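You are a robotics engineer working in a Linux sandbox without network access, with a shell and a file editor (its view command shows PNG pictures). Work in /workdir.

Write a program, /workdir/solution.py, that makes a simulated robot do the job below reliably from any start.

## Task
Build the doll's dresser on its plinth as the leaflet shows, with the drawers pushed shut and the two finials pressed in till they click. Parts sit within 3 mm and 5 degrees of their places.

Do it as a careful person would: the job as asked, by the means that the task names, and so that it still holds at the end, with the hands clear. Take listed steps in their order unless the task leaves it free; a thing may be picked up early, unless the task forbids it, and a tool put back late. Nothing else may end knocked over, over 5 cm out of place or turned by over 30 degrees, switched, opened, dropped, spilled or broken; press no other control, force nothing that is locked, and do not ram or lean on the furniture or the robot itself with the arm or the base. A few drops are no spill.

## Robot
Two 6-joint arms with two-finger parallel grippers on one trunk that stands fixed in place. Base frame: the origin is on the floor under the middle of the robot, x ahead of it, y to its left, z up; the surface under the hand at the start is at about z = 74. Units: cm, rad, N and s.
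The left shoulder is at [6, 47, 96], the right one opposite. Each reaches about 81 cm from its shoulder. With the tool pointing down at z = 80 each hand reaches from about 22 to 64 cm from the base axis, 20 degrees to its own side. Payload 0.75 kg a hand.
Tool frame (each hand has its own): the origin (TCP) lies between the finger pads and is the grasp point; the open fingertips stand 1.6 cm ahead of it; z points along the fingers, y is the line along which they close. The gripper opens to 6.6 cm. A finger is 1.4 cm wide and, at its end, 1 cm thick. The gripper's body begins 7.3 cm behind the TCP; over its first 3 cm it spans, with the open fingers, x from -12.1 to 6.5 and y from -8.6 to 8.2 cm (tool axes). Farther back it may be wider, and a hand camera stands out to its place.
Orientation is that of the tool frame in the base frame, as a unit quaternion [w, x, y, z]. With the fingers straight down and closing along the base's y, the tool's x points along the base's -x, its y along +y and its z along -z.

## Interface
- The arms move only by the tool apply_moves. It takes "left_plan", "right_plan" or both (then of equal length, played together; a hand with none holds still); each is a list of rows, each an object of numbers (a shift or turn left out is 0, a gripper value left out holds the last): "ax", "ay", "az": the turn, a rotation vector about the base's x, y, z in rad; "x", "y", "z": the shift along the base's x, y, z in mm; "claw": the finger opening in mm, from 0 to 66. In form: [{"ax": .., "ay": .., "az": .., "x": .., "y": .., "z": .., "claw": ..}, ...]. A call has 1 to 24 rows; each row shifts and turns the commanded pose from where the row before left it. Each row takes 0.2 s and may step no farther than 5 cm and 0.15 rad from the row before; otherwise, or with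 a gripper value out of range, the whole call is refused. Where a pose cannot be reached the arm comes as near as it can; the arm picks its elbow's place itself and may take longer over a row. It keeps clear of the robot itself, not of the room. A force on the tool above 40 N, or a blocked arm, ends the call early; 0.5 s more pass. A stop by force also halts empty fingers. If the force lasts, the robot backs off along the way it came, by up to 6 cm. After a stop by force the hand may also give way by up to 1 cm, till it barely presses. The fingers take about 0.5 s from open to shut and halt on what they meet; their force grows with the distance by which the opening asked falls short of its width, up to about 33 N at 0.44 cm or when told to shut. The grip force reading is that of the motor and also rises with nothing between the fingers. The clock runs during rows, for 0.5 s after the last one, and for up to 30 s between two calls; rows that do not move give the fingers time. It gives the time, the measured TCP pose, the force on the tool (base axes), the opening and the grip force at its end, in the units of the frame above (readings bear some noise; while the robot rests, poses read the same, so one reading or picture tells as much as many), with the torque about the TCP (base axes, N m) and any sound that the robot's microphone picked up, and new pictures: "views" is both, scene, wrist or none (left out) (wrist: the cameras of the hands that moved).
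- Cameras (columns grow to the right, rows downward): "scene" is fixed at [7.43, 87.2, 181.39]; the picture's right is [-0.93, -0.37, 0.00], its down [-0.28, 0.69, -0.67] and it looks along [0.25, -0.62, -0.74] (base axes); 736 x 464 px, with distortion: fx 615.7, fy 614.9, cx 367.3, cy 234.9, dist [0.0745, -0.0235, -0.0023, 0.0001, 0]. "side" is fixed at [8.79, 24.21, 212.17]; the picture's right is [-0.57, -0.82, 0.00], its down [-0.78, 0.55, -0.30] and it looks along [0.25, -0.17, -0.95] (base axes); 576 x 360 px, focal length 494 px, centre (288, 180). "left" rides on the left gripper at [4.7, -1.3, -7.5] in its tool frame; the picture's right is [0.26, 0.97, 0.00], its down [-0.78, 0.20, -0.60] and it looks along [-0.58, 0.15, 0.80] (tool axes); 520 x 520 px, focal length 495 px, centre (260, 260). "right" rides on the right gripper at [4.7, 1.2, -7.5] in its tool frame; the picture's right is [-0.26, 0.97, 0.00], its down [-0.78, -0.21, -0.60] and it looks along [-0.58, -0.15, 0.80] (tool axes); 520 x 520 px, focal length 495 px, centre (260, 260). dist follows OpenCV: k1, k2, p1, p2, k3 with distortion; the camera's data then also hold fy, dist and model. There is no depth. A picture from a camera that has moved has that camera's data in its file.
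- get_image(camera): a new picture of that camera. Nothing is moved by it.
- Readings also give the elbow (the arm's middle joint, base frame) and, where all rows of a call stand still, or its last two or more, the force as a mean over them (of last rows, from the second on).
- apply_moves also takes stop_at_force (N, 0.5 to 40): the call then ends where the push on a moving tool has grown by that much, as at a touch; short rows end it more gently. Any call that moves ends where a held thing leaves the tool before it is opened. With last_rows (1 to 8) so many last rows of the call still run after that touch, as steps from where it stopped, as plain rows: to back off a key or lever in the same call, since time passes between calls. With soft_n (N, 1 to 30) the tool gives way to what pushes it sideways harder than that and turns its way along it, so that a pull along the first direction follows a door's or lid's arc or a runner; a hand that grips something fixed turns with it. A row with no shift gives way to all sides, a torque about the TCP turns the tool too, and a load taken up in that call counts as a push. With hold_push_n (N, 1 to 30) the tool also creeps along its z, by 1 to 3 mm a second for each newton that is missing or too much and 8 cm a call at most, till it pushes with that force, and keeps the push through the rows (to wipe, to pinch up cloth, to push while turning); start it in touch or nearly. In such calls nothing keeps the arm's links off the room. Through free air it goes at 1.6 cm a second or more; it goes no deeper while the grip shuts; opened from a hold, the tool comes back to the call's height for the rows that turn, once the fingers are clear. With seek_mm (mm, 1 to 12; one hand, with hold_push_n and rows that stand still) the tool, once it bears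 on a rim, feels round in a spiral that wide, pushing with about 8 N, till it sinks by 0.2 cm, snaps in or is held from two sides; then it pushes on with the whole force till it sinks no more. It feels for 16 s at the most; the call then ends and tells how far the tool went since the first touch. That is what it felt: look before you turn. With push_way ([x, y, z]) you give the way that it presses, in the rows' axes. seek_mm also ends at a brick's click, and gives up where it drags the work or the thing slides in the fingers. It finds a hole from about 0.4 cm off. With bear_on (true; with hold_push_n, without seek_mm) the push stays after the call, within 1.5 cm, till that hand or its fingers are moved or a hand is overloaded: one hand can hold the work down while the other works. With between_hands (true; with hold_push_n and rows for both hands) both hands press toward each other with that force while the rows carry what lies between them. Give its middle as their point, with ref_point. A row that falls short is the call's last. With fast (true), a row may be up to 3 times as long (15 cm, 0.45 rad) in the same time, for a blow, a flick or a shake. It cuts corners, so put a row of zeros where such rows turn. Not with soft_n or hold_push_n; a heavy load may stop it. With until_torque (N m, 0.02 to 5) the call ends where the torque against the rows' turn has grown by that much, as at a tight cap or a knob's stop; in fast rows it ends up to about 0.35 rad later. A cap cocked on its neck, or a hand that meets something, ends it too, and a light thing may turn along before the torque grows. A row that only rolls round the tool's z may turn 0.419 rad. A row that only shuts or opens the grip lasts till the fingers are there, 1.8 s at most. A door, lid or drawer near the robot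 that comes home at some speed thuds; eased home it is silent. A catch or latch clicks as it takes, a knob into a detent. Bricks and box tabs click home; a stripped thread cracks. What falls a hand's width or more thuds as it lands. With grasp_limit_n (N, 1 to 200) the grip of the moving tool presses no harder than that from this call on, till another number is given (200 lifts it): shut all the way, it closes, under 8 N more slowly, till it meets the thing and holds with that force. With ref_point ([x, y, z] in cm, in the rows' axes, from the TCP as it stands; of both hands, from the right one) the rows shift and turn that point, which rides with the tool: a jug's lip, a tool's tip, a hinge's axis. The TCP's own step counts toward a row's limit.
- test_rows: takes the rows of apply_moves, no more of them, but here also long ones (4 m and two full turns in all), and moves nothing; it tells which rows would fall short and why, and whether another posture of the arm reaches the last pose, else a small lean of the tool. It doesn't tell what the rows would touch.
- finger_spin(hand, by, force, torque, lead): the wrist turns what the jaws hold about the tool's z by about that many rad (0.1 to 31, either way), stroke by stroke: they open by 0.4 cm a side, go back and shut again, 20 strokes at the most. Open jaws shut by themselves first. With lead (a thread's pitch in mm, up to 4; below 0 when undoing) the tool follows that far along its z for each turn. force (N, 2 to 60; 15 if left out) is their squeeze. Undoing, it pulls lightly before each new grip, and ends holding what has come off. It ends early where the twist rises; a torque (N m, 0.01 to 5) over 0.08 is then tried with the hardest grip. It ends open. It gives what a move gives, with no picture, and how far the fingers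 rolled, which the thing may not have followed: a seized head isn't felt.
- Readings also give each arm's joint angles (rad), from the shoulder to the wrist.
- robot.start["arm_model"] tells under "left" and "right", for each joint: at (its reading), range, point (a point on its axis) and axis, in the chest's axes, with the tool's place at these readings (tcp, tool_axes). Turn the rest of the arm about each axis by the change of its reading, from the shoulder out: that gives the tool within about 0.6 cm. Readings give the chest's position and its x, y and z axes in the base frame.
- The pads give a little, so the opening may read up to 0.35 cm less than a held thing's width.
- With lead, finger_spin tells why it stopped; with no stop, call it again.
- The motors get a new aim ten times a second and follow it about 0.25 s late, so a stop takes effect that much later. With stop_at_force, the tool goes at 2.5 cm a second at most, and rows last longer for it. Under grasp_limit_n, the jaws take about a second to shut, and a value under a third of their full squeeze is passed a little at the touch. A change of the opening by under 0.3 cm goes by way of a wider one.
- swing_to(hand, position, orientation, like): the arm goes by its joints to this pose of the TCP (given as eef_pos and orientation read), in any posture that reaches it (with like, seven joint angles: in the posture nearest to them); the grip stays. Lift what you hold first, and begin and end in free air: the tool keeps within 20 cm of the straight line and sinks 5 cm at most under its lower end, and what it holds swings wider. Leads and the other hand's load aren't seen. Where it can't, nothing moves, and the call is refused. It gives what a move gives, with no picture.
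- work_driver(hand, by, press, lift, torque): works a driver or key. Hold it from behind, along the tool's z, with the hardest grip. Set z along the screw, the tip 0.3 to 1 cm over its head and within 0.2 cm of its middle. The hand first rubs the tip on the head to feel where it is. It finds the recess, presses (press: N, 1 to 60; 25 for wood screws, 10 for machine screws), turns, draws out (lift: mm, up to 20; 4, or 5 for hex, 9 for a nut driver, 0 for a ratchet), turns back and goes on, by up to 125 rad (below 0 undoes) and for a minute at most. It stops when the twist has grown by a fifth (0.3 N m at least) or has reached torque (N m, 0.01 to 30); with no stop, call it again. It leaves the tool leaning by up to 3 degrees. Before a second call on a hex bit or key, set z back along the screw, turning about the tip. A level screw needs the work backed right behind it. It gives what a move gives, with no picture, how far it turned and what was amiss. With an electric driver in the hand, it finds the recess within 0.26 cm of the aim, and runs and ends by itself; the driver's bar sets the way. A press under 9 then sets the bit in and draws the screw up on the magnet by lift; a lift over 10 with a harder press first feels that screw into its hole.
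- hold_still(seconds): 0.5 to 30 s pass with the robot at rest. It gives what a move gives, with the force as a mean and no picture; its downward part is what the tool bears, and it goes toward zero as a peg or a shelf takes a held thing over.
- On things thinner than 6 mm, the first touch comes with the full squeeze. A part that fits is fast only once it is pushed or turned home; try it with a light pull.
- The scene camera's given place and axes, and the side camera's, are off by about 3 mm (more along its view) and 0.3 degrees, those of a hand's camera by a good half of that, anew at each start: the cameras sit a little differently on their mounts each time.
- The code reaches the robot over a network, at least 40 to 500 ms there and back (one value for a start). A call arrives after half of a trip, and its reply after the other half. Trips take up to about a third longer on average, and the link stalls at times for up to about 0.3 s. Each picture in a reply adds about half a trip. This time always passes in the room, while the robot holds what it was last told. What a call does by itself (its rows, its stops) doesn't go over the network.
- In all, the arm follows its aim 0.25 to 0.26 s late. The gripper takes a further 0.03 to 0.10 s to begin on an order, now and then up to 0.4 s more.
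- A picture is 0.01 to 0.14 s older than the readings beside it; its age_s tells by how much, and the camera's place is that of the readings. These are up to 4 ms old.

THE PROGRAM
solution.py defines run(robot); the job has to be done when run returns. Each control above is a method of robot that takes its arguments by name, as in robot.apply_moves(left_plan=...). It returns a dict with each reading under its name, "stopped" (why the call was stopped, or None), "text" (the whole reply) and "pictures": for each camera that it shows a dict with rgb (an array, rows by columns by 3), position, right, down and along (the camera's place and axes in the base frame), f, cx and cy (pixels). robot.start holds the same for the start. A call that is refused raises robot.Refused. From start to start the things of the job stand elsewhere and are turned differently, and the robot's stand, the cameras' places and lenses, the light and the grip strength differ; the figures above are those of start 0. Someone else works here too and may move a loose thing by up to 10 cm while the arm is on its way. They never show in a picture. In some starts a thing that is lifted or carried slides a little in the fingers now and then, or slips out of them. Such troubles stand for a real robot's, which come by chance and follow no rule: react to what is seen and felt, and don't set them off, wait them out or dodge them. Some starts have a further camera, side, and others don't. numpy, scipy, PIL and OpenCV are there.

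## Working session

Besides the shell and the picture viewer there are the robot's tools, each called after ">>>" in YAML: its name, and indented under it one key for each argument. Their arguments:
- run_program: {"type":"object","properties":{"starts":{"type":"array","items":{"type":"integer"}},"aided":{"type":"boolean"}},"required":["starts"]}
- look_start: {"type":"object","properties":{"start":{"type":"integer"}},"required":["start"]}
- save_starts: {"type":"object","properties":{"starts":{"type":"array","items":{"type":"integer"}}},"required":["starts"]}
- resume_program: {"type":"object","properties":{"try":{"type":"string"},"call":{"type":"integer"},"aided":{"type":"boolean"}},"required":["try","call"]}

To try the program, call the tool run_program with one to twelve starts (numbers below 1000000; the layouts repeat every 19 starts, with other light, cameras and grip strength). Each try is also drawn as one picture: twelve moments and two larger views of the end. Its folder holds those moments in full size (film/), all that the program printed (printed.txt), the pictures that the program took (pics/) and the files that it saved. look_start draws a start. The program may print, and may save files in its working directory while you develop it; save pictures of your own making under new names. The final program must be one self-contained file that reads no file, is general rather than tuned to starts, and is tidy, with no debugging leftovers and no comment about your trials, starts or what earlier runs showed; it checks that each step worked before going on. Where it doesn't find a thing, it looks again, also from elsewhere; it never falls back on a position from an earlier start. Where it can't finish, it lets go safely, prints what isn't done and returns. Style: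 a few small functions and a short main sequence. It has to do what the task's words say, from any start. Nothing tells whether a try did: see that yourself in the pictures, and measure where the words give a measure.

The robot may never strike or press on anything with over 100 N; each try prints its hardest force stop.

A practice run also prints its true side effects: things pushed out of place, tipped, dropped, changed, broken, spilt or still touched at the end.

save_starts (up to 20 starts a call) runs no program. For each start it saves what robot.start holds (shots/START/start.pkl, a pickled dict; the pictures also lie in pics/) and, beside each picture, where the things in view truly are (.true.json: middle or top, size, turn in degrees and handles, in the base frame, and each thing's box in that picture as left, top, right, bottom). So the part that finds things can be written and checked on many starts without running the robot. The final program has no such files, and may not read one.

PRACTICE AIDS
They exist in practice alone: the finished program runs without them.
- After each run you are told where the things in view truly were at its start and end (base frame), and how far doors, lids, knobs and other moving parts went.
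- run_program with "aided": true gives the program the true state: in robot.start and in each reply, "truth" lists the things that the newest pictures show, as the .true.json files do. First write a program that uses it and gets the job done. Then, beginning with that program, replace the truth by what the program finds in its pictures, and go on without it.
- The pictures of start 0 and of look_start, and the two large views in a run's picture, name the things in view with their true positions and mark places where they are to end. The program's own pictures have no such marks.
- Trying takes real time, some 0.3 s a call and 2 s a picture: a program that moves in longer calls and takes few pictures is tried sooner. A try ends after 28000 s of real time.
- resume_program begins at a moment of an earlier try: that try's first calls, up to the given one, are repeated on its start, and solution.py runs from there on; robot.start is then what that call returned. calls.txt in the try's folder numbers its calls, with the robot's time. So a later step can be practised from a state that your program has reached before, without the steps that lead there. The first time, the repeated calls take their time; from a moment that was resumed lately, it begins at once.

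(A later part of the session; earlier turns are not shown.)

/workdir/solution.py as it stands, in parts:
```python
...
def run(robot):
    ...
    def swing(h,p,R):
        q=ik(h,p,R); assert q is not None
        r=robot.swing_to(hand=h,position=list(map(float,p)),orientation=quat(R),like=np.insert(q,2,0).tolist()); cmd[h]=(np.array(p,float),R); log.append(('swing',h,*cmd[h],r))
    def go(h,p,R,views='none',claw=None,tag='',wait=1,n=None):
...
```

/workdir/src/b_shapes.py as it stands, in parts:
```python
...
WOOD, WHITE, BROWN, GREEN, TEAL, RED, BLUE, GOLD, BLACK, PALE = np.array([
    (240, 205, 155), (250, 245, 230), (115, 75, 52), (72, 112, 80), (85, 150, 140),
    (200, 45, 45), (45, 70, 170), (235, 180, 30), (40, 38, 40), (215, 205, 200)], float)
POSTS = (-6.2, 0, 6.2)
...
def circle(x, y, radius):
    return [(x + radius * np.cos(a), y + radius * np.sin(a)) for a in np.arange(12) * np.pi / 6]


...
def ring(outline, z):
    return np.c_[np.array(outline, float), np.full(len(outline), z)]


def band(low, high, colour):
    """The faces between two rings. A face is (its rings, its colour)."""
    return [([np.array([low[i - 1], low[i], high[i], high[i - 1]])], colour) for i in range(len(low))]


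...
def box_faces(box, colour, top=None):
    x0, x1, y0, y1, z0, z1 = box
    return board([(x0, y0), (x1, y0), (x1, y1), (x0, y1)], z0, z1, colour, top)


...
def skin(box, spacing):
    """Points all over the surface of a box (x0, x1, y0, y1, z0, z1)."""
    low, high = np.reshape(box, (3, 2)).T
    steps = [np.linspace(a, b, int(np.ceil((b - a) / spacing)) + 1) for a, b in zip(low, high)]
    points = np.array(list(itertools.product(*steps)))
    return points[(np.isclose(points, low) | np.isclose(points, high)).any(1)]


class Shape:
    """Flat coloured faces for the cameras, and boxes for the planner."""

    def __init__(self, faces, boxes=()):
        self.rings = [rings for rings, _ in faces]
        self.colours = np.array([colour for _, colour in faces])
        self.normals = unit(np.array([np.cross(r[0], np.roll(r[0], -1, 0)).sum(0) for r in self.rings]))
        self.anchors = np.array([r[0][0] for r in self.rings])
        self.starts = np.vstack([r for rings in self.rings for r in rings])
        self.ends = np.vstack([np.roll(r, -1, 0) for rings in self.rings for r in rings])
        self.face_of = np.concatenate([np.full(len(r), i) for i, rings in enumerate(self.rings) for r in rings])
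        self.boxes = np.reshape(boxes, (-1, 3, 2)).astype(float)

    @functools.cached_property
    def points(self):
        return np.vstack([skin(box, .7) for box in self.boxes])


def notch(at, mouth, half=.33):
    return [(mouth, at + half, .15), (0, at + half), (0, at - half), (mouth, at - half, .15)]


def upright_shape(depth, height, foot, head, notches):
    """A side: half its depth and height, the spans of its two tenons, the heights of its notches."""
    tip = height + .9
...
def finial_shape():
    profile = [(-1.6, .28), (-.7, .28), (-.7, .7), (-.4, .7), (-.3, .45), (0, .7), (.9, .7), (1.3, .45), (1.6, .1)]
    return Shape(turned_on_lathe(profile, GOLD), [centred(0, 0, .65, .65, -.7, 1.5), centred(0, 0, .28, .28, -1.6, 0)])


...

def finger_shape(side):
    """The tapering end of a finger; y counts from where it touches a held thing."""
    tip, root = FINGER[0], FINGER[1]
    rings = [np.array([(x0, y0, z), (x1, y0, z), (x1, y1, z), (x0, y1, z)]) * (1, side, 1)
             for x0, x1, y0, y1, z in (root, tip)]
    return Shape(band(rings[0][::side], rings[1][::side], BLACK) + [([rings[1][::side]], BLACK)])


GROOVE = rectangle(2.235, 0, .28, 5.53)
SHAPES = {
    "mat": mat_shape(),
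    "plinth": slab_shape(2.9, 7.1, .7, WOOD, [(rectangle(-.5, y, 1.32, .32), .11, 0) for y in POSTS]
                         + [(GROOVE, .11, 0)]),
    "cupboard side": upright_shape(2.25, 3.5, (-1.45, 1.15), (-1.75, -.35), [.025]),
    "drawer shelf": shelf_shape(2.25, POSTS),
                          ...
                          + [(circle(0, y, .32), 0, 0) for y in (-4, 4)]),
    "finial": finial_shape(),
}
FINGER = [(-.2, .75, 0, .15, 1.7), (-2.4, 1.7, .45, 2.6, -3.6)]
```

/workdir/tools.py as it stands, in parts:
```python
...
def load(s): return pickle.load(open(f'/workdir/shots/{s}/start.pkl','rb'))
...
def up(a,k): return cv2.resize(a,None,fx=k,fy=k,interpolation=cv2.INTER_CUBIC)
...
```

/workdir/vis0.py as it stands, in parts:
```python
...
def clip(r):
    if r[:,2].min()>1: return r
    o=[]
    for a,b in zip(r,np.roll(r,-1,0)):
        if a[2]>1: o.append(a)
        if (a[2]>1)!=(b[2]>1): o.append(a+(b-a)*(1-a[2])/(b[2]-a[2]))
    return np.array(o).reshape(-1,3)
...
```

View /workdir/tmp/a.png

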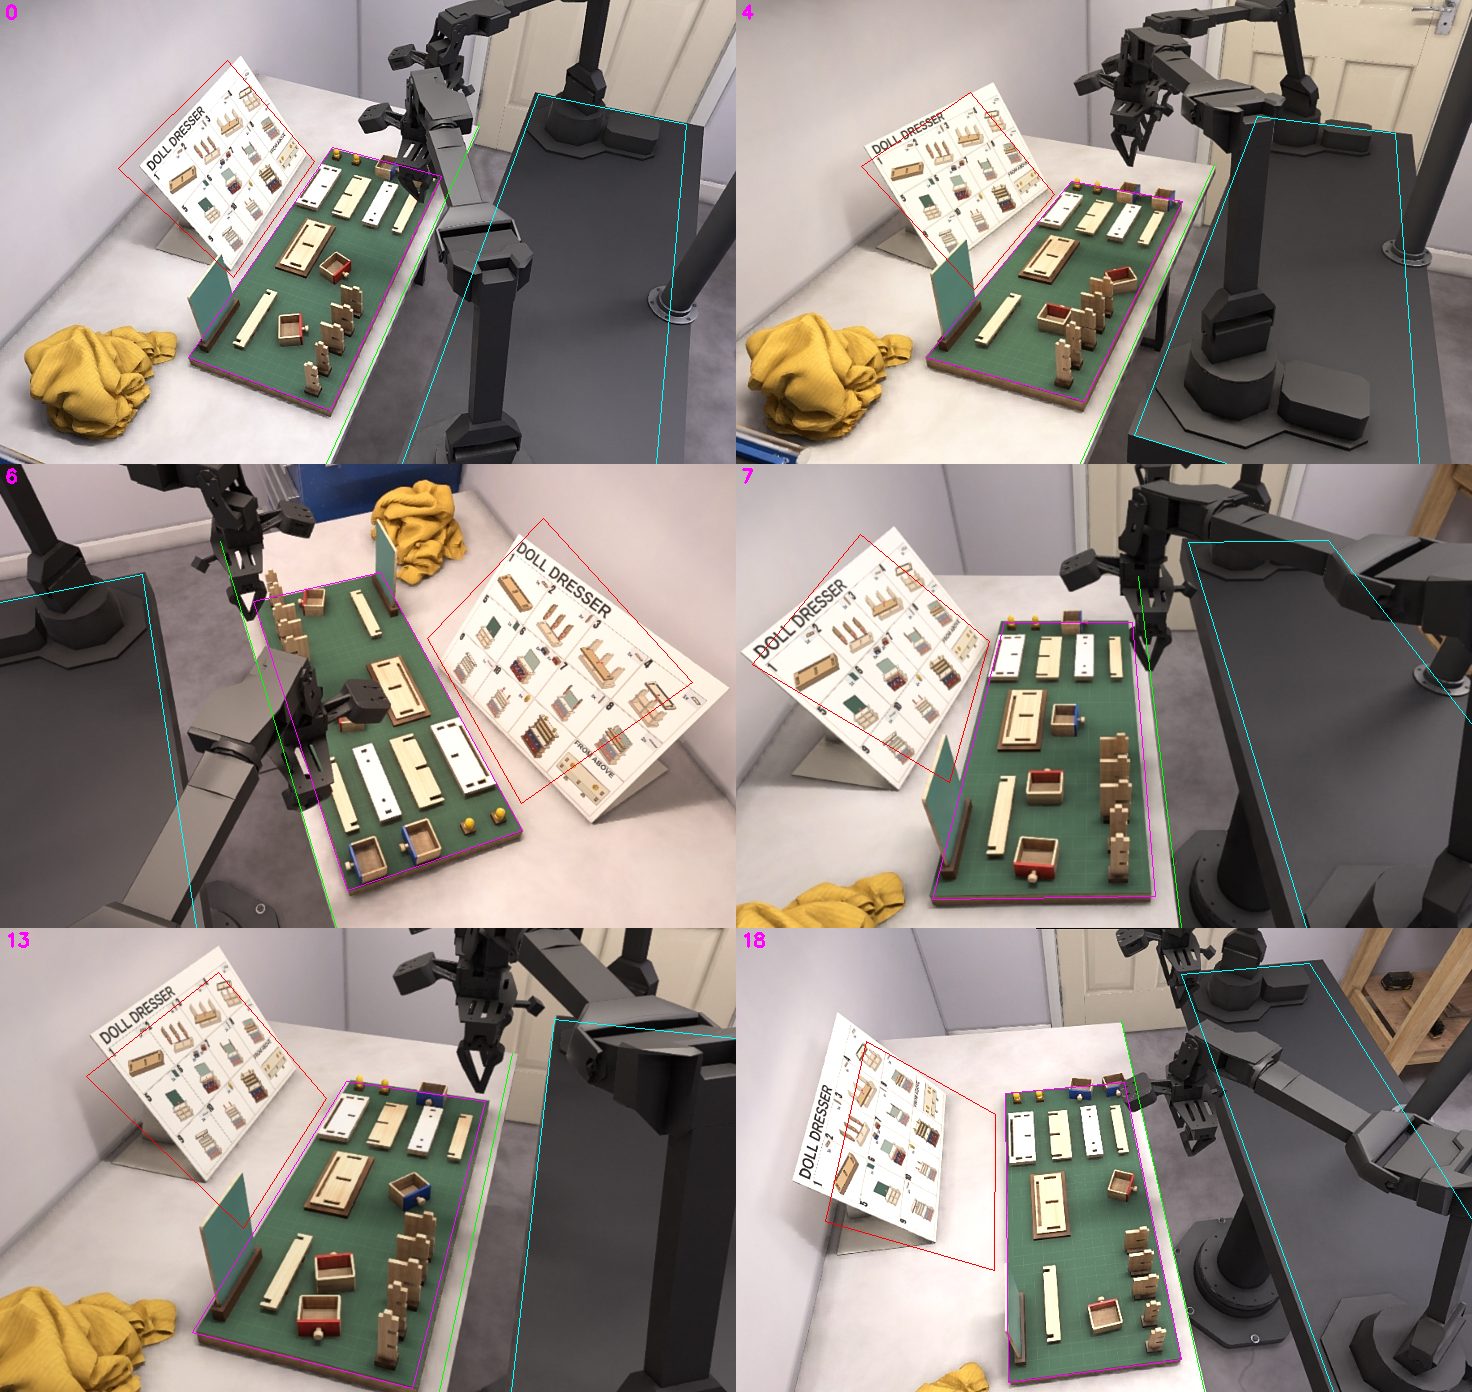

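```bash
cd /workdir; cat > src/a_math.py <<'E'
"""Builds the doll's dresser. Units: cm, rad, N. Poses are 4 x 4 matrices in the kit's frame:
origin on the mat under the plinth, x towards the dresser's back, y to the left, z up."""
import collections
import functools
import itertools

import cv2
import numpy as np
from scipy.linalg import block_diag
from scipy.sparse.csgraph import dijkstra
from scipy.spatial.transform import Rotation

inv, norm = np.linalg.inv, np.linalg.norm
X, Y, Z = np.eye(3)
dice = np.random.default_rng(0)


class Mishap(Exception):
    """A step went otherwise than planned; it is begun again from what the cameras show."""


# ---------------------------------------------------------------- poses

def pose(at=(0, 0, 0), axes=np.eye(3)):
    T = np.zeros(np.broadcast_shapes(np.shape(at)[:-1], np.shape(axes)[:-2]) + (4, 4))
    T[..., :3, :3], T[..., :3, 3], T[..., 3, 3] = axes, at, 1
    return T


def shift(x=0, y=0, z=0):
    return pose((x, y, z))


def rotation(axis, angle):
    cross, angle = np.cross(np.eye(3), axis), np.asarray(angle)[..., None, None]
    return np.eye(3) + np.sin(angle) * cross + (1 - np.cos(angle)) * (cross @ cross)


def turn(axis, degrees):
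    return pose(axes=rotation(axis, np.radians(degrees)))


def moved(T, step):
    """T shifted by step[:3] and turned about its own origin by the rotation vector step[3:]."""
    return pose(T[:3, 3] + step[:3], Rotation.from_rotvec(step[3:]).as_matrix() @ T[:3, :3])


def step_to(A, B):
    """The step for which moved(A, step) is B."""
    return np.r_[B[:3, 3] - A[:3, 3], Rotation.from_matrix(B[:3, :3] @ A[:3, :3].T).as_rotvec()]


def place(T, points):
    return np.asarray(points) @ np.swapaxes(T[..., :3, :3], -1, -2) + (T[:, None, :3, 3] if T.ndim > 2 else T[:3, 3])


def unit(v):
    return v / np.maximum(norm(v, axis=-1, keepdims=True), 1e-9)


def spread(*sigmas):
    return np.diag(np.square(sigmas, dtype=float))

E
python3 - <<'E'
import re
s=open('/workdir/src/b_shapes.py').read()
i=s.index('class Shape:'); j=s.index('def notch(')
s=s[:i]+'''class Shape:
    """Flat coloured faces for the cameras, and boxes for the planner."""

    def __init__(self, faces, boxes=()):
        self.rings = [rings for rings, _ in faces]
        self.colours = np.array([colour for _, colour in faces])
        self.normals = unit(np.array([np.cross(r[0], np.roll(r[0], -1, 0)).sum(0) for r in self.rings]))
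        self.anchors = np.array([r[0][0] for r in self.rings])
        self.starts = np.vstack([r for rings in self.rings for r in rings])
        self.ends = np.vstack([np.roll(r, -1, 0) for rings in self.rings for r in rings])
        self.face_of = np.concatenate([np.full(len(r), i) for i, rings in enumerate(self.rings) for r in rings])
        self.low, self.high = self.starts.min(0), self.starts.max(0)
        self.boxes = np.reshape(boxes, (-1, 3, 2)).astype(float)

    @functools.cached_property
    def points(self):
        return np.vstack([skin(box, 1) for box in self.boxes])


def block_shape(colour, *boxes):
    return Shape([face for box in boxes for face in box_faces(box, colour)], boxes)


'''+s[j:]
i=s.index('def finger_shape(side):'); j=s.index('GROOVE =')
s=s[:i]+'''def finger_ring(z):
    """The corners of a finger's section at z in the tool's frame; y counts from where it touches a held thing."""
    x0, x1, y0, y1 = [np.interp(z, (-7.3, -4.8, -3.6, 1.64), column) for column in (
        (-2.3, -3, -2.05, -.16), (1.9, 2.6, 1.82, .835), (.55, .55, .52, 0), (2.9, 2.9, 2.68, .207))]
    return ring([(x0, y0), (x1, y0), (x1, y1), (x0, y1)], z)


def finger_shape(side, *heights):
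    rings = [(finger_ring(z) * (1, side, 1))[::side] for z in heights]
    faces = [face for low, high in zip(rings, rings[1:]) for face in band(low, high, BLACK)]
    return Shape(faces + [([rings[-1]], BLACK)])


'''+s[j:]
s=s[:s.index('    "finial": finial_shape(),')]+'''    "finial": finial_shape(),
    "table": block_shape(PALE, (-24, 40, -55, 55, -8, -1.8)),
    "leaflet": block_shape(PALE, (0, 30, -37, 17, 0, 40)),
    "platform": block_shape(BLACK, (-30, 19, -65, 65, 60, 83.5)),
    "hand": block_shape(BLACK, (-3.1, 3, -7.8, 7.8, -9.8, -7.3), (-11.7, 2, -3, 3, -13.5, -9.1),
                        (-3.5, 3.5, -3.5, 3.5, -23, -13), (4.5, 6.1, -2.2, 2.2, -9, -7.7)),
    **{("fingertip", side): finger_shape(side, -1.5, 1.64) for side in (-1, 1)},
    **{("finger", side): finger_shape(side, -7.3, -4.8, -3.6, -1.5) for side in (-1, 1)},
}

'''
open('/workdir/src/b_shapes.py','w').write(s)
E
cat > src/c_things.py <<'E'

# ---------------------------------------------------------------- things and steps

SETTLED = spread(.015, .015, .01, .002, .002, .002)
IN_HOLDER = spread(.1, .1, .02, .015, .015, .02)
LET_GO = spread(.2, .2, .1, .03, .03, .04)
GRIPPED = spread(.2, .06, .2, .02, .06, .02)
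ADRIFT = spread(.6, .6, .3, .05, .05, .15)


class Thing:
    """Its pose is in the kit's frame or, while an arm holds it, in that tool's; doubt is the pose's covariance."""

    def __init__(self, name, at, doubt=None, holder=None):
        self.name, self.pose, self.doubt, self.holder = name, at, doubt, holder
        self.goal = None
        self.edges_in_view = self.edges_found = 0

    @property
    def shape(self):
        return SHAPES[self.name]

    @property
    def where(self):
        return self.holder.where @ self.pose if self.holder else self.pose

    @property
    def seen(self):
        return self.edges_found > max(12, .45 * self.edges_in_view)

    @property
    def missed(self):
        return self.edges_in_view > 30 and self.edges_found < .35 * self.edges_in_view

    def twists(self):
        return np.kron(np.eye(2), self.holder.where[:3, :3] if self.holder else np.eye(3))

    def nudge(self, step):
        self.pose = moved(self.pose, step)

    def pass_to(self, holder, doubt):
        self.pose = inv(holder.where) @ self.where if holder else self.where
        self.holder, self.doubt = holder, doubt


HOLDERS = [("plinth", 0, 0, .7), ("drawer shelf", -3.5, -18.2, 1.1), ("worktop", 5.2, -18.2, 1.3),
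           ("back panel", 6.8, 25.5, 8.5), ("cornice", -11, -18.2, 1.3),
           *[("cupboard side", -16.35, y, 4.6) for y in (12.5, 17.2, 21.9)],
           *[("rack side", -16.6, y, 5.1) for y in (27, 31.5)],
           *[("plate shelf", x, y, 1.1) for x, y in ((-17.5, -18.2), (.9, 21.5))],
           *[("finial", x, -30.8, 1.8) for x in (.5, 4.45)]]

# A part goes in along `way` and meets its mates at each gate, a distance before its goal.
# The fingers let go `short` of the goal, and a fingertip pushes it home at `spot` on the part.
Step = collections.namedtuple("Step", "name goal way mates gates short spot")
STEPS = [
    *[Step("cupboard side", shift(-.35, y, 4.9), -Z, ["plinth"], [.9], 0, (.8, 0, 3.5)) for y in POSTS],
    Step("drawer shelf", shift(-.35, 0, 4.92), X, ["cupboard side"], [4.5, 2.25], 0, (-2.25, 0, 0)),
    Step("worktop", shift(0, 0, 8.9), -Z, ["cupboard side"], [.9], 0, (0, 0, .5)),
    Step("back panel", shift(2.235, 0, 9), -Z, ["worktop"], [8.9, 4.7, .9], 0, (0, 0, 8.5)),
    *[Step(name, shift(-1, y, z), X, ["cupboard side"], [4.8], 1.8, (-2.9, 0, 0))
      for name, z in (("red drawer", 2.93), ("blue drawer", 6.75)) for y in (-3.1, 3.1)],
    *[Step("rack side", shift(.8, y, 13.4), -Z, ["worktop"], [.9], 0, (0, 0, 4.9)) for y in POSTS[::2]],
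    *[Step("plate shelf", shift(.8, 0, z), X, ["rack side"], [2.4, 1.2], 0, (-1.2, 0, 0)) for z in (12.15, 14.95)],
    Step("cornice", shift(.8, 0, 17.9), -Z, ["rack side"], [.9], 0, (0, 0, .5)),
    *[Step("finial", shift(.8, y, 19.1), -Z, ["cornice"], [.9], 0, (0, 0, 1.6)) for y in (-4, 4)],
]

E
cat > src/d_arm.py <<'E'

# ---------------------------------------------------------------- arms

UPPER_ARM, FOREARM, HAND = np.array([5.955, 0, 30]), 30, 19.98
JOINT_RANGE = np.array([(-2.9, -1.7, .45, -2.9, .25, -2.9), (2.9, 1.15, 2.75, 2.9, 1.95, 2.9)])
STIFFNESS = np.array([5000, 26500, 22000, 1000, 4300, 900])
OPEN = 6.6


class Arm:
    """error: what to add to the six joint readings and to the shoulder's place to get the true ones.
    sag, friction: how far a joint comes to rest from its order, in the mean and by its direction."""

    def __init__(self, robot, name, kit):
        start, self.robot, self.name, self.kit = robot.start, robot, name, kit
        self.sign = -1 if name == "left" else 1
        self.base = inv(kit) @ shift(*start["chest position"]) @ shift(6, -47 * self.sign)
        self.error, self.doubt = np.zeros(9), spread(.015, .015, .02, .05, .05, .05, .6, .6, .6)
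        self.sag = np.array([0, .02, .014, 0, .002, 0])
        self.friction = np.array([.006, .014, .01, .004, .002, .005])
        self.read(start)
        self.order, self.in_step = self.reading - self.sag, False
        self.camera = Thing("camera", inv(kit @ self.where) @ camera_pose(start["pictures"][name]), holder=self)

    def read(self, reply):
        self.reading = np.delete(reply[self.name + "_joint angles"], 2)
        self.opening = reply[self.name + "_opening"]
        self.where = self.tool(self.angles)

    @property
    def angles(self):
        return self.reading + self.error[:6]

    def chain(self, q):
        """The axes and places of the six joints at the angles q, and the tool's pose."""
        R, at = self.base[:3, :3], self.base[:3, 3] + self.error[6:] + np.zeros(np.shape(q)[:-1] + (3,))
        axes, places = [], []
        links = (0 * Z, UPPER_ARM, FOREARM * Z, 0 * Z, 0 * Z, HAND * Z)
        for j, (axis, link) in enumerate(zip((self.sign * Z, Y, Y, self.sign * Z, Y, self.sign * Z), links)):
            R = R @ rotation(axis, q[..., j])
            axes.append(R @ axis)
            places.append(at)
            at = at + R @ link
        return np.stack(axes, -2), np.stack(places, -2), pose(at, R)

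    def tool(self, q):
        return self.chain(q)[2]

    def solve(self, T):
        """The joint angles that bring the tool to T; not numbers where there are none."""
        T = inv(shift(*self.error[6:]) @ self.base) @ T
        x, y, z = np.moveaxis(T[..., :3, 3] - HAND * T[..., :3, 2], -1, 0)
        upper, kink = norm(UPPER_ARM), np.arctan2(UPPER_ARM[0], UPPER_ARM[2])
        bend = np.arccos(np.clip((x * x + y * y + z * z - upper ** 2 - FOREARM ** 2) / (2 * upper * FOREARM), -1, 1))
        waist = np.arctan2(y, x)
        lean = np.arctan2(np.hypot(x, y), z) - np.arctan2(FOREARM * np.sin(bend), upper + FOREARM * np.cos(bend))
        W = rotation(Y, -lean - bend) @ rotation(Z, -waist) @ T[..., :3, :3]
        q = np.stack([self.sign * waist, lean - kink, bend + kink, self.sign * np.arctan2(W[..., 1, 2], W[..., 0, 2]),
                      np.arccos(np.clip(W[..., 2, 2], -1, 1)), self.sign * np.arctan2(W[..., 2, 1], -W[..., 2, 0])], -1)
        return np.where(((q > JOINT_RANGE[0]) & (q < JOINT_RANGE[1])).all(-1, keepdims=True), q, np.nan)

    def twists(self):
        """How the tool shifts and turns with each of the nine errors."""
        axes, places, T = self.chain(self.angles)
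        return np.c_[np.c_[np.cross(axes, T[:3, 3] - places), axes].T, np.eye(6, 3)]

    def nudge(self, step):
        self.error = self.error + step
        self.where = self.tool(self.angles)

    def parts(self):
        """What the cameras may see of this hand."""
        fingers = [Thing((name, side), shift(y=side * self.opening / 2), holder=self)
                   for name in ("fingertip", "finger") for side in (-1, 1)]
        return fingers + [Thing("hand", np.eye(4), holder=self)]

    def get_in_step(self):
        """Makes the standing order known again, as it is not at the start or after a stop."""
        if not self.in_step:
            self.order = self.reading - self.sag
            T = self.kit @ shift(*-self.error[6:]) @ self.tool(self.order)
            self.read(self.robot.swing_to(
                hand=self.name, position=T[:3, 3].tolist(), like=np.insert(self.order, 2, 0).tolist(),
                orientation=np.roll(Rotation.from_matrix(T[:3, :3]).as_quat(), 1).tolist()))
            self.in_step = True

    def rows(self, orders):
        """The rows of apply_moves that lead from the standing order through these."""
        poses, rows = self.kit @ self.tool(np.vstack([self.order, orders])), []
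        for A, B in zip(poses, poses[1:]):
            step = step_to(A, B)
            count = int(max(norm(step[:3]) / 4.9, norm(step[3:]) / .145)) + 1
            rows += [dict(zip(("x", "y", "z", "ax", "ay", "az"), (step * (10, 10, 10, 1, 1, 1) / count).tolist()))] * count
        return rows

    def send(self, orders, opening=None, wait=1):
        rows = self.rows(orders) + [{"x": 0}] * wait
        rows = [row if opening is None else dict(row, claw=10 * opening) for row in rows]
        before, self.order = self.reading, orders[-1]
        for part in np.array_split(rows, (len(rows) + 23) // 24):
            reply = self.robot.apply_moves(**{self.name + "_plan": list(part)})
            self.read(reply)
            if reply["stopped"] or "out of reach" in reply["text"]:
                self.order, self.in_step = self.reading - self.sag, False
                break
        change = norm((self.reading - before) * (1, 1, 1, .5, .5, .5))
        self.doubt = self.doubt + spread(.004, .006, .006, .012, .012, .012, .1, .1, .1) * (change + .002)
        if not self.in_step:
            raise Mishap(f"the {self.name} arm stopped: {reply['stopped'] or reply['text']}")
        return reply

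    def follow(self, path, force=None, opening=None):
        """Moves through true joint angles, a row each, leading each joint by its friction; ends pushing with force."""
        path = np.vstack([self.angles, path])
        ahead = path[np.minimum(np.arange(1, len(path)) + 2, len(path) - 1)] - path[np.maximum(np.arange(len(path) - 1) - 4, 0)]
        sides = np.clip(ahead / .003, -1, 1)
        orders = path[1:] - self.error[:6] - self.sag + self.friction * sides
        if force is not None:
            orders += np.linspace(0, 1, len(path))[1:, None] * (force @ self.twists()[:3, :6]) / STIFFNESS
        reply = self.send(orders, opening)
        return reply, np.where(abs(sides[-1]) == 1, self.angles - path[-1], 0), sides[-1]

    def glide(self, path, opening=None):
        """Follows a path through free air, and learns sag and friction from where the joints end."""
        _, miss, sides = self.follow(path, opening=opening)
        miss = np.clip(miss, -.015, .015)
        self.sag = self.sag + .25 * miss
        self.friction = np.clip(self.friction - .12 * miss * sides, .001, .025)

    def line(self, T, pace=.8):
        """The joint path of a straight move to T, in rows of about pace."""
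        step = step_to(self.where, T)
        count = int(max(norm(step[:3]), 12 * norm(step[3:])) / pace) + 2
        path = self.solve(np.array([moved(self.where, step * share) for share in eased(count)]))
        if not (abs(np.diff(np.vstack([self.angles, path]), axis=0)) < .5).all():
            raise Mishap(f"the {self.name} arm cannot go straight there")
        return path

    def go(self, T, opening=None):
        self.glide(self.line(T), opening)

    def settle(self, T, within=.1, tries=4):
        """Goes to T, and again till the readings say that it is there."""
        for _ in range(tries):
            self.go(T)
            if norm(step_to(self.where, T) * (1, 1, 1, 5, 5, 5)) < within:
                break

    def grip(self, opening):
        """Moves the fingers, while the joints are told to stay where they are."""
        self.send([self.reading - self.sag], opening, wait=4)


def eased(count):
    share = np.arange(1, count + 1) / count
    return share - np.sin(2 * np.pi * share) / (2 * np.pi) * .5

E
cat > src/e_vision.py <<'E'

# ---------------------------------------------------------------- seeing

Drawing = collections.namedtuple("Drawing", "near face colours owners hidden")
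Edges = collections.namedtuple("Edges", "owner point normal contrast")


def camera_pose(picture):
    axes = Rotation.from_matrix(np.array([picture[k] for k in ("right", "down", "along")]).T)
    return pose(picture["position"], axes.as_matrix())


class View:
    """A picture without distortion, and the camera (a Thing) that took it."""

    def __init__(self, picture, camera):
        self.rgb, self.camera, self.f = picture["rgb"], camera, picture["f"]
        self.centre = np.array([picture["cx"], picture["cy"]]) - .5
        if "dist" in picture:
            lens = [np.array([(self.f, 0, self.centre[0]), (0, fy, self.centre[1]), (0, 0, 1)])
                    for fy in (picture["fy"], self.f)]
            self.rgb = cv2.undistort(self.rgb, lens[0], np.array(picture["dist"]), None, lens[1])
        self.size = np.array(self.rgb.shape[1::-1])

    def halved(self):
        rgb = cv2.resize(self.rgb, None, fx=.5, fy=.5, interpolation=cv2.INTER_AREA)
        return View(dict(rgb=rgb, f=self.f / 2, **dict(zip(("cx", "cy"), (self.centre + .5) / 2))), self.camera)

    def pixels(self, local):
        return local[..., :2] / local[..., 2:] * self.f + self.centre

    def project(self, points):
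        return self.pixels(place(inv(self.camera.where), points))

    def on_plane(self, pixel, point, normal):
        """Where the ray through a pixel meets a plane."""
        C = self.camera.where
        ray = C[:3, :3] @ np.append((pixel - self.centre) / self.f, 1)
        return C[:3, 3] + ray * ((point - C[:3, 3]) @ normal) / (ray @ normal)


def before_lens(corners, nearest=1.5):
    if corners[:, 2].min() > nearest:
        return corners
    kept = []
    for a, b in zip(corners, np.roll(corners, -1, 0)):
        kept += [a] if a[2] > nearest else []
        kept += [a + (b - a) * (nearest - a[2]) / (b[2] - a[2])] if (a[2] > nearest) != (b[2] > nearest) else []
    return np.reshape(kept, (-1, 3))


def draw(view, things):
    """Which face each pixel should show (0: none), its inverse depth, and where the robot is in the way."""
    near, face = np.zeros(view.size[::-1], np.float32), np.zeros(view.size[::-1], np.int32)
    u, v = [((np.arange(n) - c) / view.f).astype(np.float32) for n, c in zip(view.size, view.centre)]
    colours, owners = [np.full((1, 3), np.nan)], [-1]
    for index, thing in enumerate(things):
        shape, M = thing.shape, inv(view.camera.where) @ thing.where
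        normals, first = shape.normals @ M[:3, :3].T, len(owners)
        offsets = (normals * place(M, shape.anchors)).sum(1)
        colours.append(shape.colours * (.72 + .28 * shape.normals @ thing.where[2, :3])[:, None])
        owners += [index] * len(normals)
        corners = place(M, shape.starts)
        if (corners[:, :2] > corners[:, 2:] * (u[-1], v[-1])).all(0).any() or \
                (corners[:, :2] < corners[:, 2:] * (u[0], v[0])).all(0).any():
            continue
        for i in np.flatnonzero(offsets < -1e-6):
            rings = [view.pixels(r) for r in (before_lens(place(M, r)) for r in shape.rings[i]) if len(r) > 2]
            if not rings:
                continue
            (x0, y0), (x1, y1) = np.clip([rings[0].min(0), rings[0].max(0) + 2], 0, view.size).astype(int)
            if x1 > x0 and y1 > y0:
                outline = [np.round((r - (x0, y0)) * 16).astype(np.int32) for r in rings]
                inside = cv2.fillPoly(np.zeros((y1 - y0, x1 - x0), np.uint8), outline, 1, shift=4)
                a, b, c = (normals[i] / offsets[i]).astype(np.float32)
                plane = a * u[x0:x1] + (b * v[y0:y1, None] + c)
                front = (inside > 0) & (plane > near[y0:y1, x0:x1])
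                near[y0:y1, x0:x1][front], face[y0:y1, x0:x1][front] = plane[front], first + i
    owners = np.array(owners)
    robot = np.array([is_robot(thing) for thing in things] + [False])[owners][face]
    return Drawing(near, face, np.vstack(colours), owners, cv2.dilate(robot.astype(np.uint8), np.ones((11, 11))) > 0)


def is_robot(thing):
    return thing.holder is not None and thing.doubt is None


def visible_edges(view, things):
    """Points on the things' edges that the view should show, with the change of colour across them."""
    drawing, found = draw(view, things), []
    for index, thing in enumerate(things):
        if is_robot(thing) or thing.name == "table":
            continue
        shape, M = thing.shape, inv(view.camera.where) @ thing.where
        A, B = place(M, shape.starts), place(M, shape.ends)
        counts = np.clip(norm(B - A, axis=1) * view.f / np.maximum(A[:, 2] + B[:, 2], 16) / 2.5, 1, 150).astype(int)
        edge = np.repeat(np.arange(len(A)), counts)
        share = ((np.arange(len(edge)) - np.repeat(np.cumsum(counts) - counts, counts) + .5) / counts[edge])[:, None]
        local = A[edge] + share * (B - A)[edge]
        at = view.pixels(np.maximum(local, (-np.inf, -np.inf, 1)))
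        keep = (local[:, 2] > 2) & (at > 5).all(1) & (at < view.size - 6).all(1)
        edge, share, local, at = edge[keep], share[keep], local[keep], at[keep]
        normal = unit(view.pixels(local + .01 * unit(B - A)[edge]) - at)[:, ::-1] * (-1, 1)
        far_in, inner, outer, far_out = [tuple(np.round(at + d * normal).astype(int).T[::-1]) for d in (-2.5, -1.5, 1.5, 2.7)]
        own, beyond = shape.face_of[edge] + np.argmax(drawing.owners == index), drawing.face[outer]
        keep = (drawing.face[far_in] == own) & (drawing.face[inner] == own) & (beyond != own) & ~drawing.hidden[inner]
        keep &= (beyond == drawing.face[far_out]) & (drawing.near[outer] * (local[:, 2] - .25) < 1)
        points = shape.starts[edge] + share * (shape.ends - shape.starts)[edge]
        contrast = np.nan_to_num(drawing.colours[beyond] - drawing.colours[own])
        found.append([a[keep] for a in (np.full(len(edge), index), points, normal, contrast)])
    return Edges(*map(np.concatenate, zip(*found)))


def edge_points(things, edges):
    poses = np.array([thing.where for thing in things])[edges.owner]
    return (poses[:, :3, :3] @ edges.point[..., None])[..., 0] + poses[:, :3, 3]


def match(view, things, edges, radius):
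    """For each edge point the best fitting edge of the picture within radius pixels, and its strength."""
    if not len(edges.owner):
        return np.zeros((0, 2)), np.zeros(0)
    at, steps = view.project(edge_points(things, edges)), np.arange(-radius - 1, radius + 1.01, .5)
    grid = (at[:, None] + steps[:, None] * edges.normal[:, None]).astype(np.float32)
    smooth = cv2.GaussianBlur(view.rgb.astype(np.float32), (0, 0), max(.7, radius / 10))
    colours = cv2.remap(smooth, grid, None, cv2.INTER_LINEAR, borderMode=cv2.BORDER_REPLICATE)
    change = colours[:, 2:] - colours[:, :-2]
    size, as_expected = norm(change, axis=2), np.maximum((change * unit(edges.contrast)[:, None]).sum(2), 0)
    strength = np.where(norm(edges.contrast, axis=1)[:, None] > 25, as_expected ** 2 / (size + 1e-3), .4 * size)
    before, here, after = strength[:, :-2], strength[:, 1:-1], strength[:, 2:]
    merit = ((here >= before) & (here > after)) * np.sqrt(here) * np.exp(-(steps[2:-2] / radius) ** 2)
    best = np.arange(len(at)), merit.argmax(1)
    between = .25 * (before - after)[best] / np.minimum((before + after - 2 * here)[best], -1e-6)
    offset = steps[2:-2][best[1]] + np.clip(between, -.5, .5)
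    return at + offset[:, None] * edges.normal, (merit[best] > 0) * np.clip((here[best] - 3) / 20, 0, 1)


def misses_and_slopes(view, things, edges, targets, free):
    """How far in pixels each edge point lies off its match, and how that changes with each free number."""
    points, C = edge_points(things, edges), view.camera.where
    local = place(inv(C), points)
    miss = ((targets - view.pixels(local)) * edges.normal).sum(1)
    slope = np.c_[edges.normal, -(edges.normal * local[:, :2]).sum(1) / local[:, 2]] * view.f / local[:, 2:] @ C[:3, :3].T
    columns = []
    for body in free:
        carries = np.array([body in (thing, thing.holder) for thing in things], float)[edges.owner]
        carries -= body in (view.camera, view.camera.holder)
        columns.append(carries[:, None] * np.c_[slope, np.cross(points - body.where[:3, 3], slope)] @ body.twists())
    return miss, np.hstack(columns)


def fit(views, things, free, rounds=((14, 9), (6, 4), (3,)), head_start=0):
    """Moves the free arms, cameras and things, within their doubts, till their edges lie on the pictures'."""
    prior, cuts = block_diag(*[inv(body.doubt) for body in free]), np.cumsum([len(body.doubt) for body in free])
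    total = np.zeros(len(prior)) + head_start
    for radii in rounds:
        outlines = [visible_edges(view, things) for view in views]
        for radius in radii:
            matches = [match(view, things, edges, radius) for view, edges in zip(views, outlines)]
            for _ in range(3):
                weight, pull, tally = prior.copy(), -prior @ total, np.zeros((2, len(things)))
                for view, edges, (targets, strength) in zip(views, outlines, matches):
                    miss, slopes = misses_and_slopes(view, things, edges, targets, free)
                    weighted = slopes.T * (strength / (1 + (miss / (radius / 5)) ** 2) / max(2, radius / 3) ** 2)
                    weight, pull = weight + weighted @ slopes, pull + weighted @ miss
                    tally += [np.bincount(edges.owner, w, len(things)) for w in (None, (abs(miss) < 1) & (strength > .05))]
                step = np.linalg.solve(weight, pull)
                total += step
                for body, part in zip(free, np.split(step, cuts)):
                    body.nudge(part)
    for thing, counts in zip(things, tally.T):
        thing.edges_in_view, thing.edges_found = counts
    doubts = inv(weight)
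    return [doubts[end - len(body.doubt):end, end - len(body.doubt):end] for body, end in zip(free, cuts)]


def rough_aim(view, things, body):
    """The step of body, which carries the camera, that best lays a blurred drawing on the picture."""
    def detail(rgb):
        small = np.log(cv2.resize(rgb.astype(np.float32), None, fx=.5, fy=.5, interpolation=cv2.INTER_AREA) + 20)
        return cv2.GaussianBlur(small, (0, 0), .8) - cv2.GaussianBlur(small, (0, 0), 4)

    half, C = view.halved(), view.camera.where
    drawing = draw(half, things)
    riding = np.array([thing.holder is body for thing in things] + [False])[drawing.owners][drawing.face]
    usable = cv2.erode(np.uint8(~(drawing.hidden | riding))[::2, ::2], np.ones((5, 5)))[..., None]
    expected = detail(np.nan_to_num(drawing.colours, nan=150)[drawing.face]) * usable
    actual = cv2.copyMakeBorder(detail(half.rgb) * usable, *[20] * 4, cv2.BORDER_CONSTANT)
    twists, ahead = body.twists(), C[:3, 3] + 30 * C[:3, 2] - body.where[:3, 3]
    slide = C[:3, :2].T @ (twists[:3] + np.cross(twists[3:].T, ahead).T) * -view.f / 4 / 30
    slopes = np.vstack([slide, np.degrees(C[:3, 2] @ twists[3:])])
    doubt = slopes @ body.doubt @ slopes.T + np.eye(3) * .3
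    shifts, options = np.moveaxis(np.mgrid[-20:21, -20:21][::-1], 0, -1), []
    for roll in np.linspace(-2.4, 2.4, 9) * np.sqrt(doubt[2, 2]):
        rolled = cv2.warpAffine(expected, cv2.getRotationMatrix2D(tuple(half.centre / 2), roll, 1), expected.shape[1::-1])
        change = np.dstack([shifts, np.full(shifts.shape[:2], roll)])
        merit = cv2.matchTemplate(actual, rolled, cv2.TM_CCORR) * np.exp(-(change @ inv(doubt) * change).sum(2) / 80)
        options.append((merit.max(), *change.reshape(-1, 3)[merit.argmax()]))
    return body.doubt @ slopes.T @ inv(doubt) @ max(options)[1:]

E
cat > build.py <<'E'
"""build.py [dev-file ...]: concatenates src/*.py (and dev files) into solution.py"""
import glob,sys
def source(extra=()):
    parts=[open(f).read().strip('\n') for f in sorted(glob.glob('/workdir/src/*.py'))+list(extra)]
    return '\n\n\n'.join(parts)+'\n'
if __name__=='__main__':
    s=source(sys.argv[1:]); open('/workdir/solution.py','w').write(s); print(len(s.splitlines()),'lines')
E
cat > lib.py <<'E'
import build as _b
open('/workdir/tmp/_lib.py','w').write(_b.source())
exec(compile(_b.source(),'/workdir/tmp/_lib.py','exec'))
from tools import load,truth,save,sheet,hcat,up
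import pickle,time,sys
np.set_printoptions(linewidth=200,suppress=True,precision=2)
OFF={0:(0,0),8:(0,0),11:(0,0),1:(-5,0),3:(0,5),15:(0,5),17:(0,5),4:(-5,10),6:(5,10),7:(0,-5),16:(0,-5),18:(5,0)}
def origin(s):
    o=OFF.get(s%19,(-5,-5)); return np.array([54+o[0],7.5+o[1],76.5])
class Fake:
    class Refused(Exception): pass
    def __init__(s,start): s.start=start
def overlay(view,things,k=2,rot=True):
    e=visible_edges(view,things); t,w=match(view,things,e,3); at=view.project(edge_points(things,e))
    im=cv2.resize(view.rgb,None,fx=k,fy=k,interpolation=cv2.INTER_CUBIC)
    for u,o,w in zip(at,norm(t-at,axis=1),w):
        cv2.circle(im,tuple(np.round(((u+.5)*k-.5)*8).astype(int).tolist()),8 if k>1 else 5,(0,255,255) if o<1 and w>.05 else (255,0,255),-1,cv2.LINE_AA,3)
    h=cv2.resize(draw(view,things).hidden.astype(np.uint8),None,fx=k,fy=k,interpolation=cv2.INTER_NEAREST)
    cv2.drawContours(im,cv2.findContours(h,cv2.RETR_LIST,cv2.CHAIN_APPROX_NONE)[0],-1,(255,128,0),1)
    return np.rot90(im,2) if rot else im
E
python3 -c "
from lib import *
print(len(SHAPES))
from kin import fk
R=Fake(load(0)); a=Arm(R,'left',shift(*origin(0))); print(a.where, R.start['left_eef_pos']-origin(0), a.solve(a.where), a.angles, a.camera.pose)
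"
```

```text
20
[[ -1.     0.01  -0.01 -26.66]
 [  0.     1.     0.02   2.1 ]
 [  0.01   0.02  -1.    31.26]
 [  0.     0.     0.     1.  ]] [-26.66   2.08  31.22] [1.05 0.27 1.15 0.   1.74 1.05] [1.05 0.27 1.15 0.   1.74 1.05] [[ 0.26 -0.78 -0.58  4.71]
 [ 0.97  0.21  0.15 -1.32]
 [-0.   -0.6   0.8  -7.51]
 [ 0.    0.    0.    1.  ]]
```

```bash
cd /workdir; cat > src/f_cell.py <<'E'

# ---------------------------------------------------------------- finding things

RESTS = [turn(X, a) for a in (0, 180, 90, -90)] + [turn(Y, a) for a in (90, -90)]


def resting_poses(shape, yaw_step):
    """The ways in which a part can lie on the mat, at the origin."""
    for rest in RESTS:
        corners = place(rest, shape.starts)
        height = -corners[:, 2].min()
        foot = np.ptp(corners[corners[:, 2] < .05 - height], axis=0)
        if foot[:2].max() > height and (foot[:2].min() > height or np.ptp(corners[:, 2]) < 1.5):
            yield from (shift(z=height) @ turn(Z, yaw) @ rest for yaw in range(0, 360, yaw_step))


def tint(rgb):
    """Colour without brightness, as two numbers."""
    r, g, b = np.moveaxis(np.log(rgb + 12.).astype(np.float32), -1, 0)
    return np.stack([r - g, (r + g) / 2 - b], -1)


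class Misfit:
    """Where a view shows other colours than the known things should give, and what would explain that."""

    def __init__(self, view, things):
        self.view = view.halved()
        self.drawing = draw(self.view, things)
        self.actual, expected = tint(self.view.rgb), tint(self.drawing.colours)[self.drawing.face]
        self.usable = (self.drawing.face > 0) & ~self.drawing.hidden
        for name in ("mat", "table"):
            ground = self.usable & np.isin(self.drawing.owners[self.drawing.face], [i for i, t in enumerate(things) if t.name == name])
            if ground.sum() > 2000:
                expected[ground] += np.median((self.actual - expected)[ground], axis=0).clip(-.25, .25)
        self.error = np.where(self.usable, np.minimum(np.square(self.actual - expected).sum(2), .25), 0)

    def spots(self, count):
        """The middles of the largest patches that are not explained."""
        patches = cv2.morphologyEx(np.uint8(self.error > .06), cv2.MORPH_OPEN, np.ones((4, 4)))
        _, _, stats, middles = cv2.connectedComponentsWithStats(patches)
        return [middles[i] for i in np.argsort(-stats[1:, 4])[:count] + 1 if stats[i, 4] > 40]

    def best_near(self, name, T, normal, reach):
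        """How much a part explains at best when slid from T over a plane by up to reach pixels, and its pose then."""
        drawing = draw(self.view, [Thing(name, T)])
        shown = np.uint8((drawing.face > 0) & ((drawing.near > .9 * self.drawing.near) | self.drawing.hidden))
        x, y, width, height = cv2.boundingRect(shown)
        if not width:
            return 0, T
        tints, gain = np.round(tint(drawing.colours)[drawing.face[y:y + height, x:x + width]] * 3), 0
        shown, window = shown[y:y + height, x:x + width] > 0, np.s_[y:y + height + 2 * reach, x:x + width + 2 * reach]
        for kind in np.unique(tints[shown], axis=0):
            mask = shown & (tints == kind).all(2)
            colour = tint(drawing.colours)[drawing.face[y:y + height, x:x + width][mask]].mean(0)
            after = np.minimum(np.square(self.actual - colour).sum(2) * .5, .25) * self.usable
            gain = gain + cv2.matchTemplate(np.pad(np.float32(self.error - after), reach)[window], np.float32(mask), cv2.TM_CCORR)
        pixel = self.view.project(T[:3, 3]) + np.array(np.unravel_index(gain.argmax(), gain.shape))[::-1] - reach
        return gain.max(), pose(self.view.on_plane(pixel, T[:3, 3], normal), T[:3, :3])


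def find_kit(picture):
    """The kit's frame in the robot's, from the green mat and what is fixed on it, or None."""
    given, height = camera_pose(picture), 76.5
    view = View(picture, Thing("camera", given, spread(2, 2, 2, .01, .01, .03)))
    grid = np.moveaxis(np.mgrid[0:110:.5, -80:80:.5, height:height + 1][..., 0], 0, -1)
    from_above = cv2.remap(view.rgb, np.float32(view.project(grid)), None, cv2.INTER_LINEAR)
    redness, yellowness = np.moveaxis(tint(from_above), -1, 0)
    green = np.float32((redness < -.12) & (yellowness > -.12) & (from_above[..., 1] > 35))
    outline, options = np.moveaxis(np.mgrid[-42:42:.5, -42:42:.5, 0:1][..., 0], 0, -1), []
    for yaw in range(-45, 46):
        beyond = (abs(place(shift(6) @ turn(Z, -yaw), outline.reshape(-1, 3))[:, :2]) - (15, 34)).max(1)
        fits = cv2.matchTemplate(green, np.float32((beyond < 0) - 1. * ((beyond > 0) & (beyond < 3))).reshape(168, 168), cv2.TM_CCORR)
        options.append((fits.max(), yaw, *np.unravel_index(fits.argmax(), fits.shape)))
    _, yaw, row, column = max(options)
    view.camera.pose = inv(shift(*grid[row + 84, column + 84]) @ turn(Z, yaw)) @ given
    things = [Thing(name, np.eye(4)) for name in ("mat", "table")] + [Thing(name, shift(*at)) for name, *at in HOLDERS]
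    fit([view], things, [view.camera], ((8, 6), (4, 3), (3,)))
    kit = given @ inv(view.camera.pose)
    return pose(kit[:3, 3], rotation(Z, np.arctan2(kit[1, 0], kit[0, 0]))) if things[0].seen else None


class Cell:
    """The arms and all that is known to be around them."""

    def __init__(self, robot, kit):
        self.robot = robot
        self.arms = [Arm(robot, name, kit) for name in ("left", "right")]
        self.fixtures = [Thing(name, np.eye(4)) for name in ("mat", "table")]
        self.keep_off = [Thing("platform", inv(kit)), Thing("leaflet", shift(11, 0, -1.8) @ turn(Y, 30))]
        self.parts = [Thing(name, shift(*at), IN_HOLDER) for name, *at in HOLDERS]
        self.parts[0].goal = self.parts[0].pose
        self.lost = ["red drawer", "blue drawer"] * 2

    def other(self, arm):
        return self.arms[arm is self.arms[0]]

    def load(self, arm):
        return next((part for part in self.parts if part.holder is arm), None)

    def scenery(self, but=None):
        return self.fixtures + [part for part in self.parts if part is not but] + [p for arm in self.arms for p in arm.parts()]

    def obstacles(self, but=None):
        return self.fixtures + self.keep_off + [part for part in self.parts if part is not but and not part.holder]

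    def photo(self, arm):
        return View(self.robot.get_image(camera=arm.name)["pictures"][arm.name], arm.camera)

    def look(self, *arms):
        """Corrects the arms and the parts by new pictures of these arms' cameras."""
        views, free = [self.photo(arm) for arm in arms], self.arms + self.parts
        head_start = {arm: rough_aim(view, self.scenery(), arm) for arm, view in zip(arms, views)}
        for arm, step in head_start.items():
            arm.nudge(step)
        steps = np.concatenate([head_start.get(body, np.zeros(len(body.doubt))) for body in free])
        for body, doubt in zip(free, fit(views, self.scenery(), free, head_start=steps)):
            body.doubt = doubt + (SETTLED if body in self.parts and body.edges_in_view else 0)
        return views

    def calibrate(self, view):
        """Finds how a hand's camera sits on its mount, by the fingertips in its picture."""
        fingers = view.camera.holder.parts()
        fingers[0].doubt = fingers[1].doubt = SETTLED
        view.camera.doubt, = fit([view], fingers, [view.camera], ((16, 10), (6, 4), (3,)))

    def confirm(self, views, name, guesses, holder=None):
        """The part that the best of these poses leads to when its edges are fitted, if they do fit."""
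        parts = [Thing(name, inv(holder.where) @ T if holder else T, GRIPPED * 4 if holder else ADRIFT, holder) for T in guesses]
        for part in parts:
            fit(views, self.scenery() + [part], [part], ((10, 6), (4, 3)))
        best = max(parts, key=lambda part: 3 * part.edges_found - part.edges_in_view, default=None)
        if best and best.edges_found > max(40, .55 * best.edges_in_view):
            best.doubt = GRIPPED if holder else LET_GO
            self.parts.append(best)
            return best

    def search(self, view, names):
        """Looks in one picture for lost parts of these kinds, lying anyhow."""
        for _ in range(len(self.lost)):
            misfit, options = Misfit(view, self.scenery()), []
            for spot, name in itertools.product(misfit.spots(3), set(names) & set(self.lost)):
                for T in resting_poses(SHAPES[name], 20):
                    at = misfit.view.on_plane(spot, T[:3, 3], Z)
                    at = misfit.view.on_plane(spot, T[:3, 3] - 1.8 * Z * (abs(at[0] + 6) > 15 or abs(at[1]) > 34), Z)
                    options.append((*misfit.best_near(name, pose(at, T[:3, :3]), Z, 20), name))
            options.sort(key=lambda option: -option[0])
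            if not options or options[0][0] <= 0:
                return
            name = options[0][2]
            if not self.confirm([view], name, [T for _, T, kind in options[:6] if kind == name]):
                return
            self.lost.remove(name)

E
sed -i 's/self.camera = Thing("camera", inv(kit @ self.where) @ camera_pose(start\["pictures"\]\[name\]), holder=self)/mount = inv(kit @ self.where) @ camera_pose(start["pictures"][name])\n        self.camera = Thing("camera", mount, spread(.15, .15, .2, .003, .003, .003), self)/' src/d_arm.py
cat > tmp/t1.py <<'E'
import sys; sys.path.insert(0,'/workdir')
from lib import *
for s in range(19):
    st=load(s); t=time.time(); k=find_kit(st['pictures']['scene']); t=time.time()-t
    if k is None: print(s,None); continue
    c=Cell(Fake(st),k); o=[]
    for a in c.arms:
        p=a.camera.pose.copy(); v=View(st['pictures'][a.name],a.camera); c.calibrate(v); o.append(step_to(p,a.camera.pose)*[1,1,1,57,57,57])
    print(s,k[:3,3]-origin(s),round(np.degrees(k[1,0]),2),round(t,1),*o)
E
python3 tmp/t1.py
```

```text
0 [-0.13  0.43  0.08] 0.13 1.3 [-0.03  0.15 -0.05 -0.02 -0.01 -0.06] [-0.06  0.02  0.41  0.05  0.04 -0.03]
1 [0.55 0.   1.01] 0.01 1.2 [ 0.01  0.03  0.22 -0.04  0.01  0.08] [-0.    0.08  0.12  0.03  0.03 -0.09]
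2 [ 0.73 -0.04  0.08] -0.09 1.1 [-0.01 -0.04 -0.18 -0.01 -0.01  0.02] [ 0.02  0.04 -0.11 -0.02  0.01  0.06]
3 [ 0.1   0.14 -0.17] -0.16 1.4 [ 0.01 -0.08  0.06 -0.01  0.03  0.04] [ 0.01  0.06  0.    0.06  0.03 -0.09]
4 [-0.09  0.35  0.16] -0.11 1.2 [ 0.1  -0.13 -0.24  0.06  0.   -0.04] [ 0.14 -0.09 -0.15  0.08  0.02 -0.02]
5 [ 0.6  -0.55  0.5 ] -0.39 1.2 [-0.03 -0.08  0.05 -0.    0.01  0.04] [ 0.09  0.15 -0.31 -0.01  0.01 -0.02]
6 [ 0.12 -0.34  0.11] 0.01 1.1 [-0.02 -0.11 -0.21  0.01 -0.01  0.02] [ 0.08 -0.11 -0.26 -0.03  0.    0.17]
7 [ 0.59 -0.37  0.02] 0.21 1.0 [-0.15 -0.09  0.02 -0.   -0.01  0.05] [-0.18  0.11  0.16 -0.11 -0.01  0.17]
8 [-0.13  0.06  0.31] 0.23 1.0 [-0.39  0.07  0.13  0.04 -0.05 -0.08] [-0.05 -0.09  0.02  0.04  0.02 -0.01]
9 [0.68 0.95 0.11] 0.17 1.0 [ 0.13 -0.14 -0.38  0.01  0.01  0.02] [ 0.05 -0.13 -0.11  0.07  0.03 -0.06]
10 [-0.22  0.21  0.69] 0.01 1.0 [-0.05 -0.06  0.16 -0.04  0.01  0.09] [-0.06 -0.05  0.21 -0.06  0.03  0.12]
11 [0.45 0.69 0.67] 0.13 1.0 [ 0.07  0.05  0.12  0.04  0.04 -0.11] [-0.05 -0.03 -0.18  0.03  0.01  0.02]
12 None
13 [-0.87  0.29  0.55] -0.29 1.0 [ 0.01  0.   -0.3  -0.02 -0.01  0.03] [ 0.11  0.19 -0.24 -0.01  0.01 -0.03]
14 [-0.03  0.1  -0.08] -0.09 0.9 [ 0.03  0.   -0.03  0.03  0.01 -0.05] [ 0.11 -0.04 -0.13  0.01  0.03  0.08]
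15 [ 0.31 -0.43  0.03] -0.15 1.0 [ 0.09  0.1  -0.31 -0.    0.01 -0.11] [-0.01  0.02 -0.03  0.01  0.01  0.  ]
16 [ 0.73  0.34 -0.19] 0.22 1.0 [-0.39  0.15  0.26  0.04 -0.03 -0.17] [-0.03  0.02 -0.03 -0.01 -0.    0.07]
17 [-0.23 -0.06 -0.12] 0.01 1.1 [ 0.01  0.01 -0.22  0.03  0.01 -0.12] [-0.04  0.2   0.06 -0.02  0.02 -0.01]
18 [-0.03  0.03 -0.06] 0.12 0.9 [ 0.09  0.09 -0.02 -0.05  0.02  0.04] [-0.23 -0.03  0.23 -0.01 -0.02  0.04]
```

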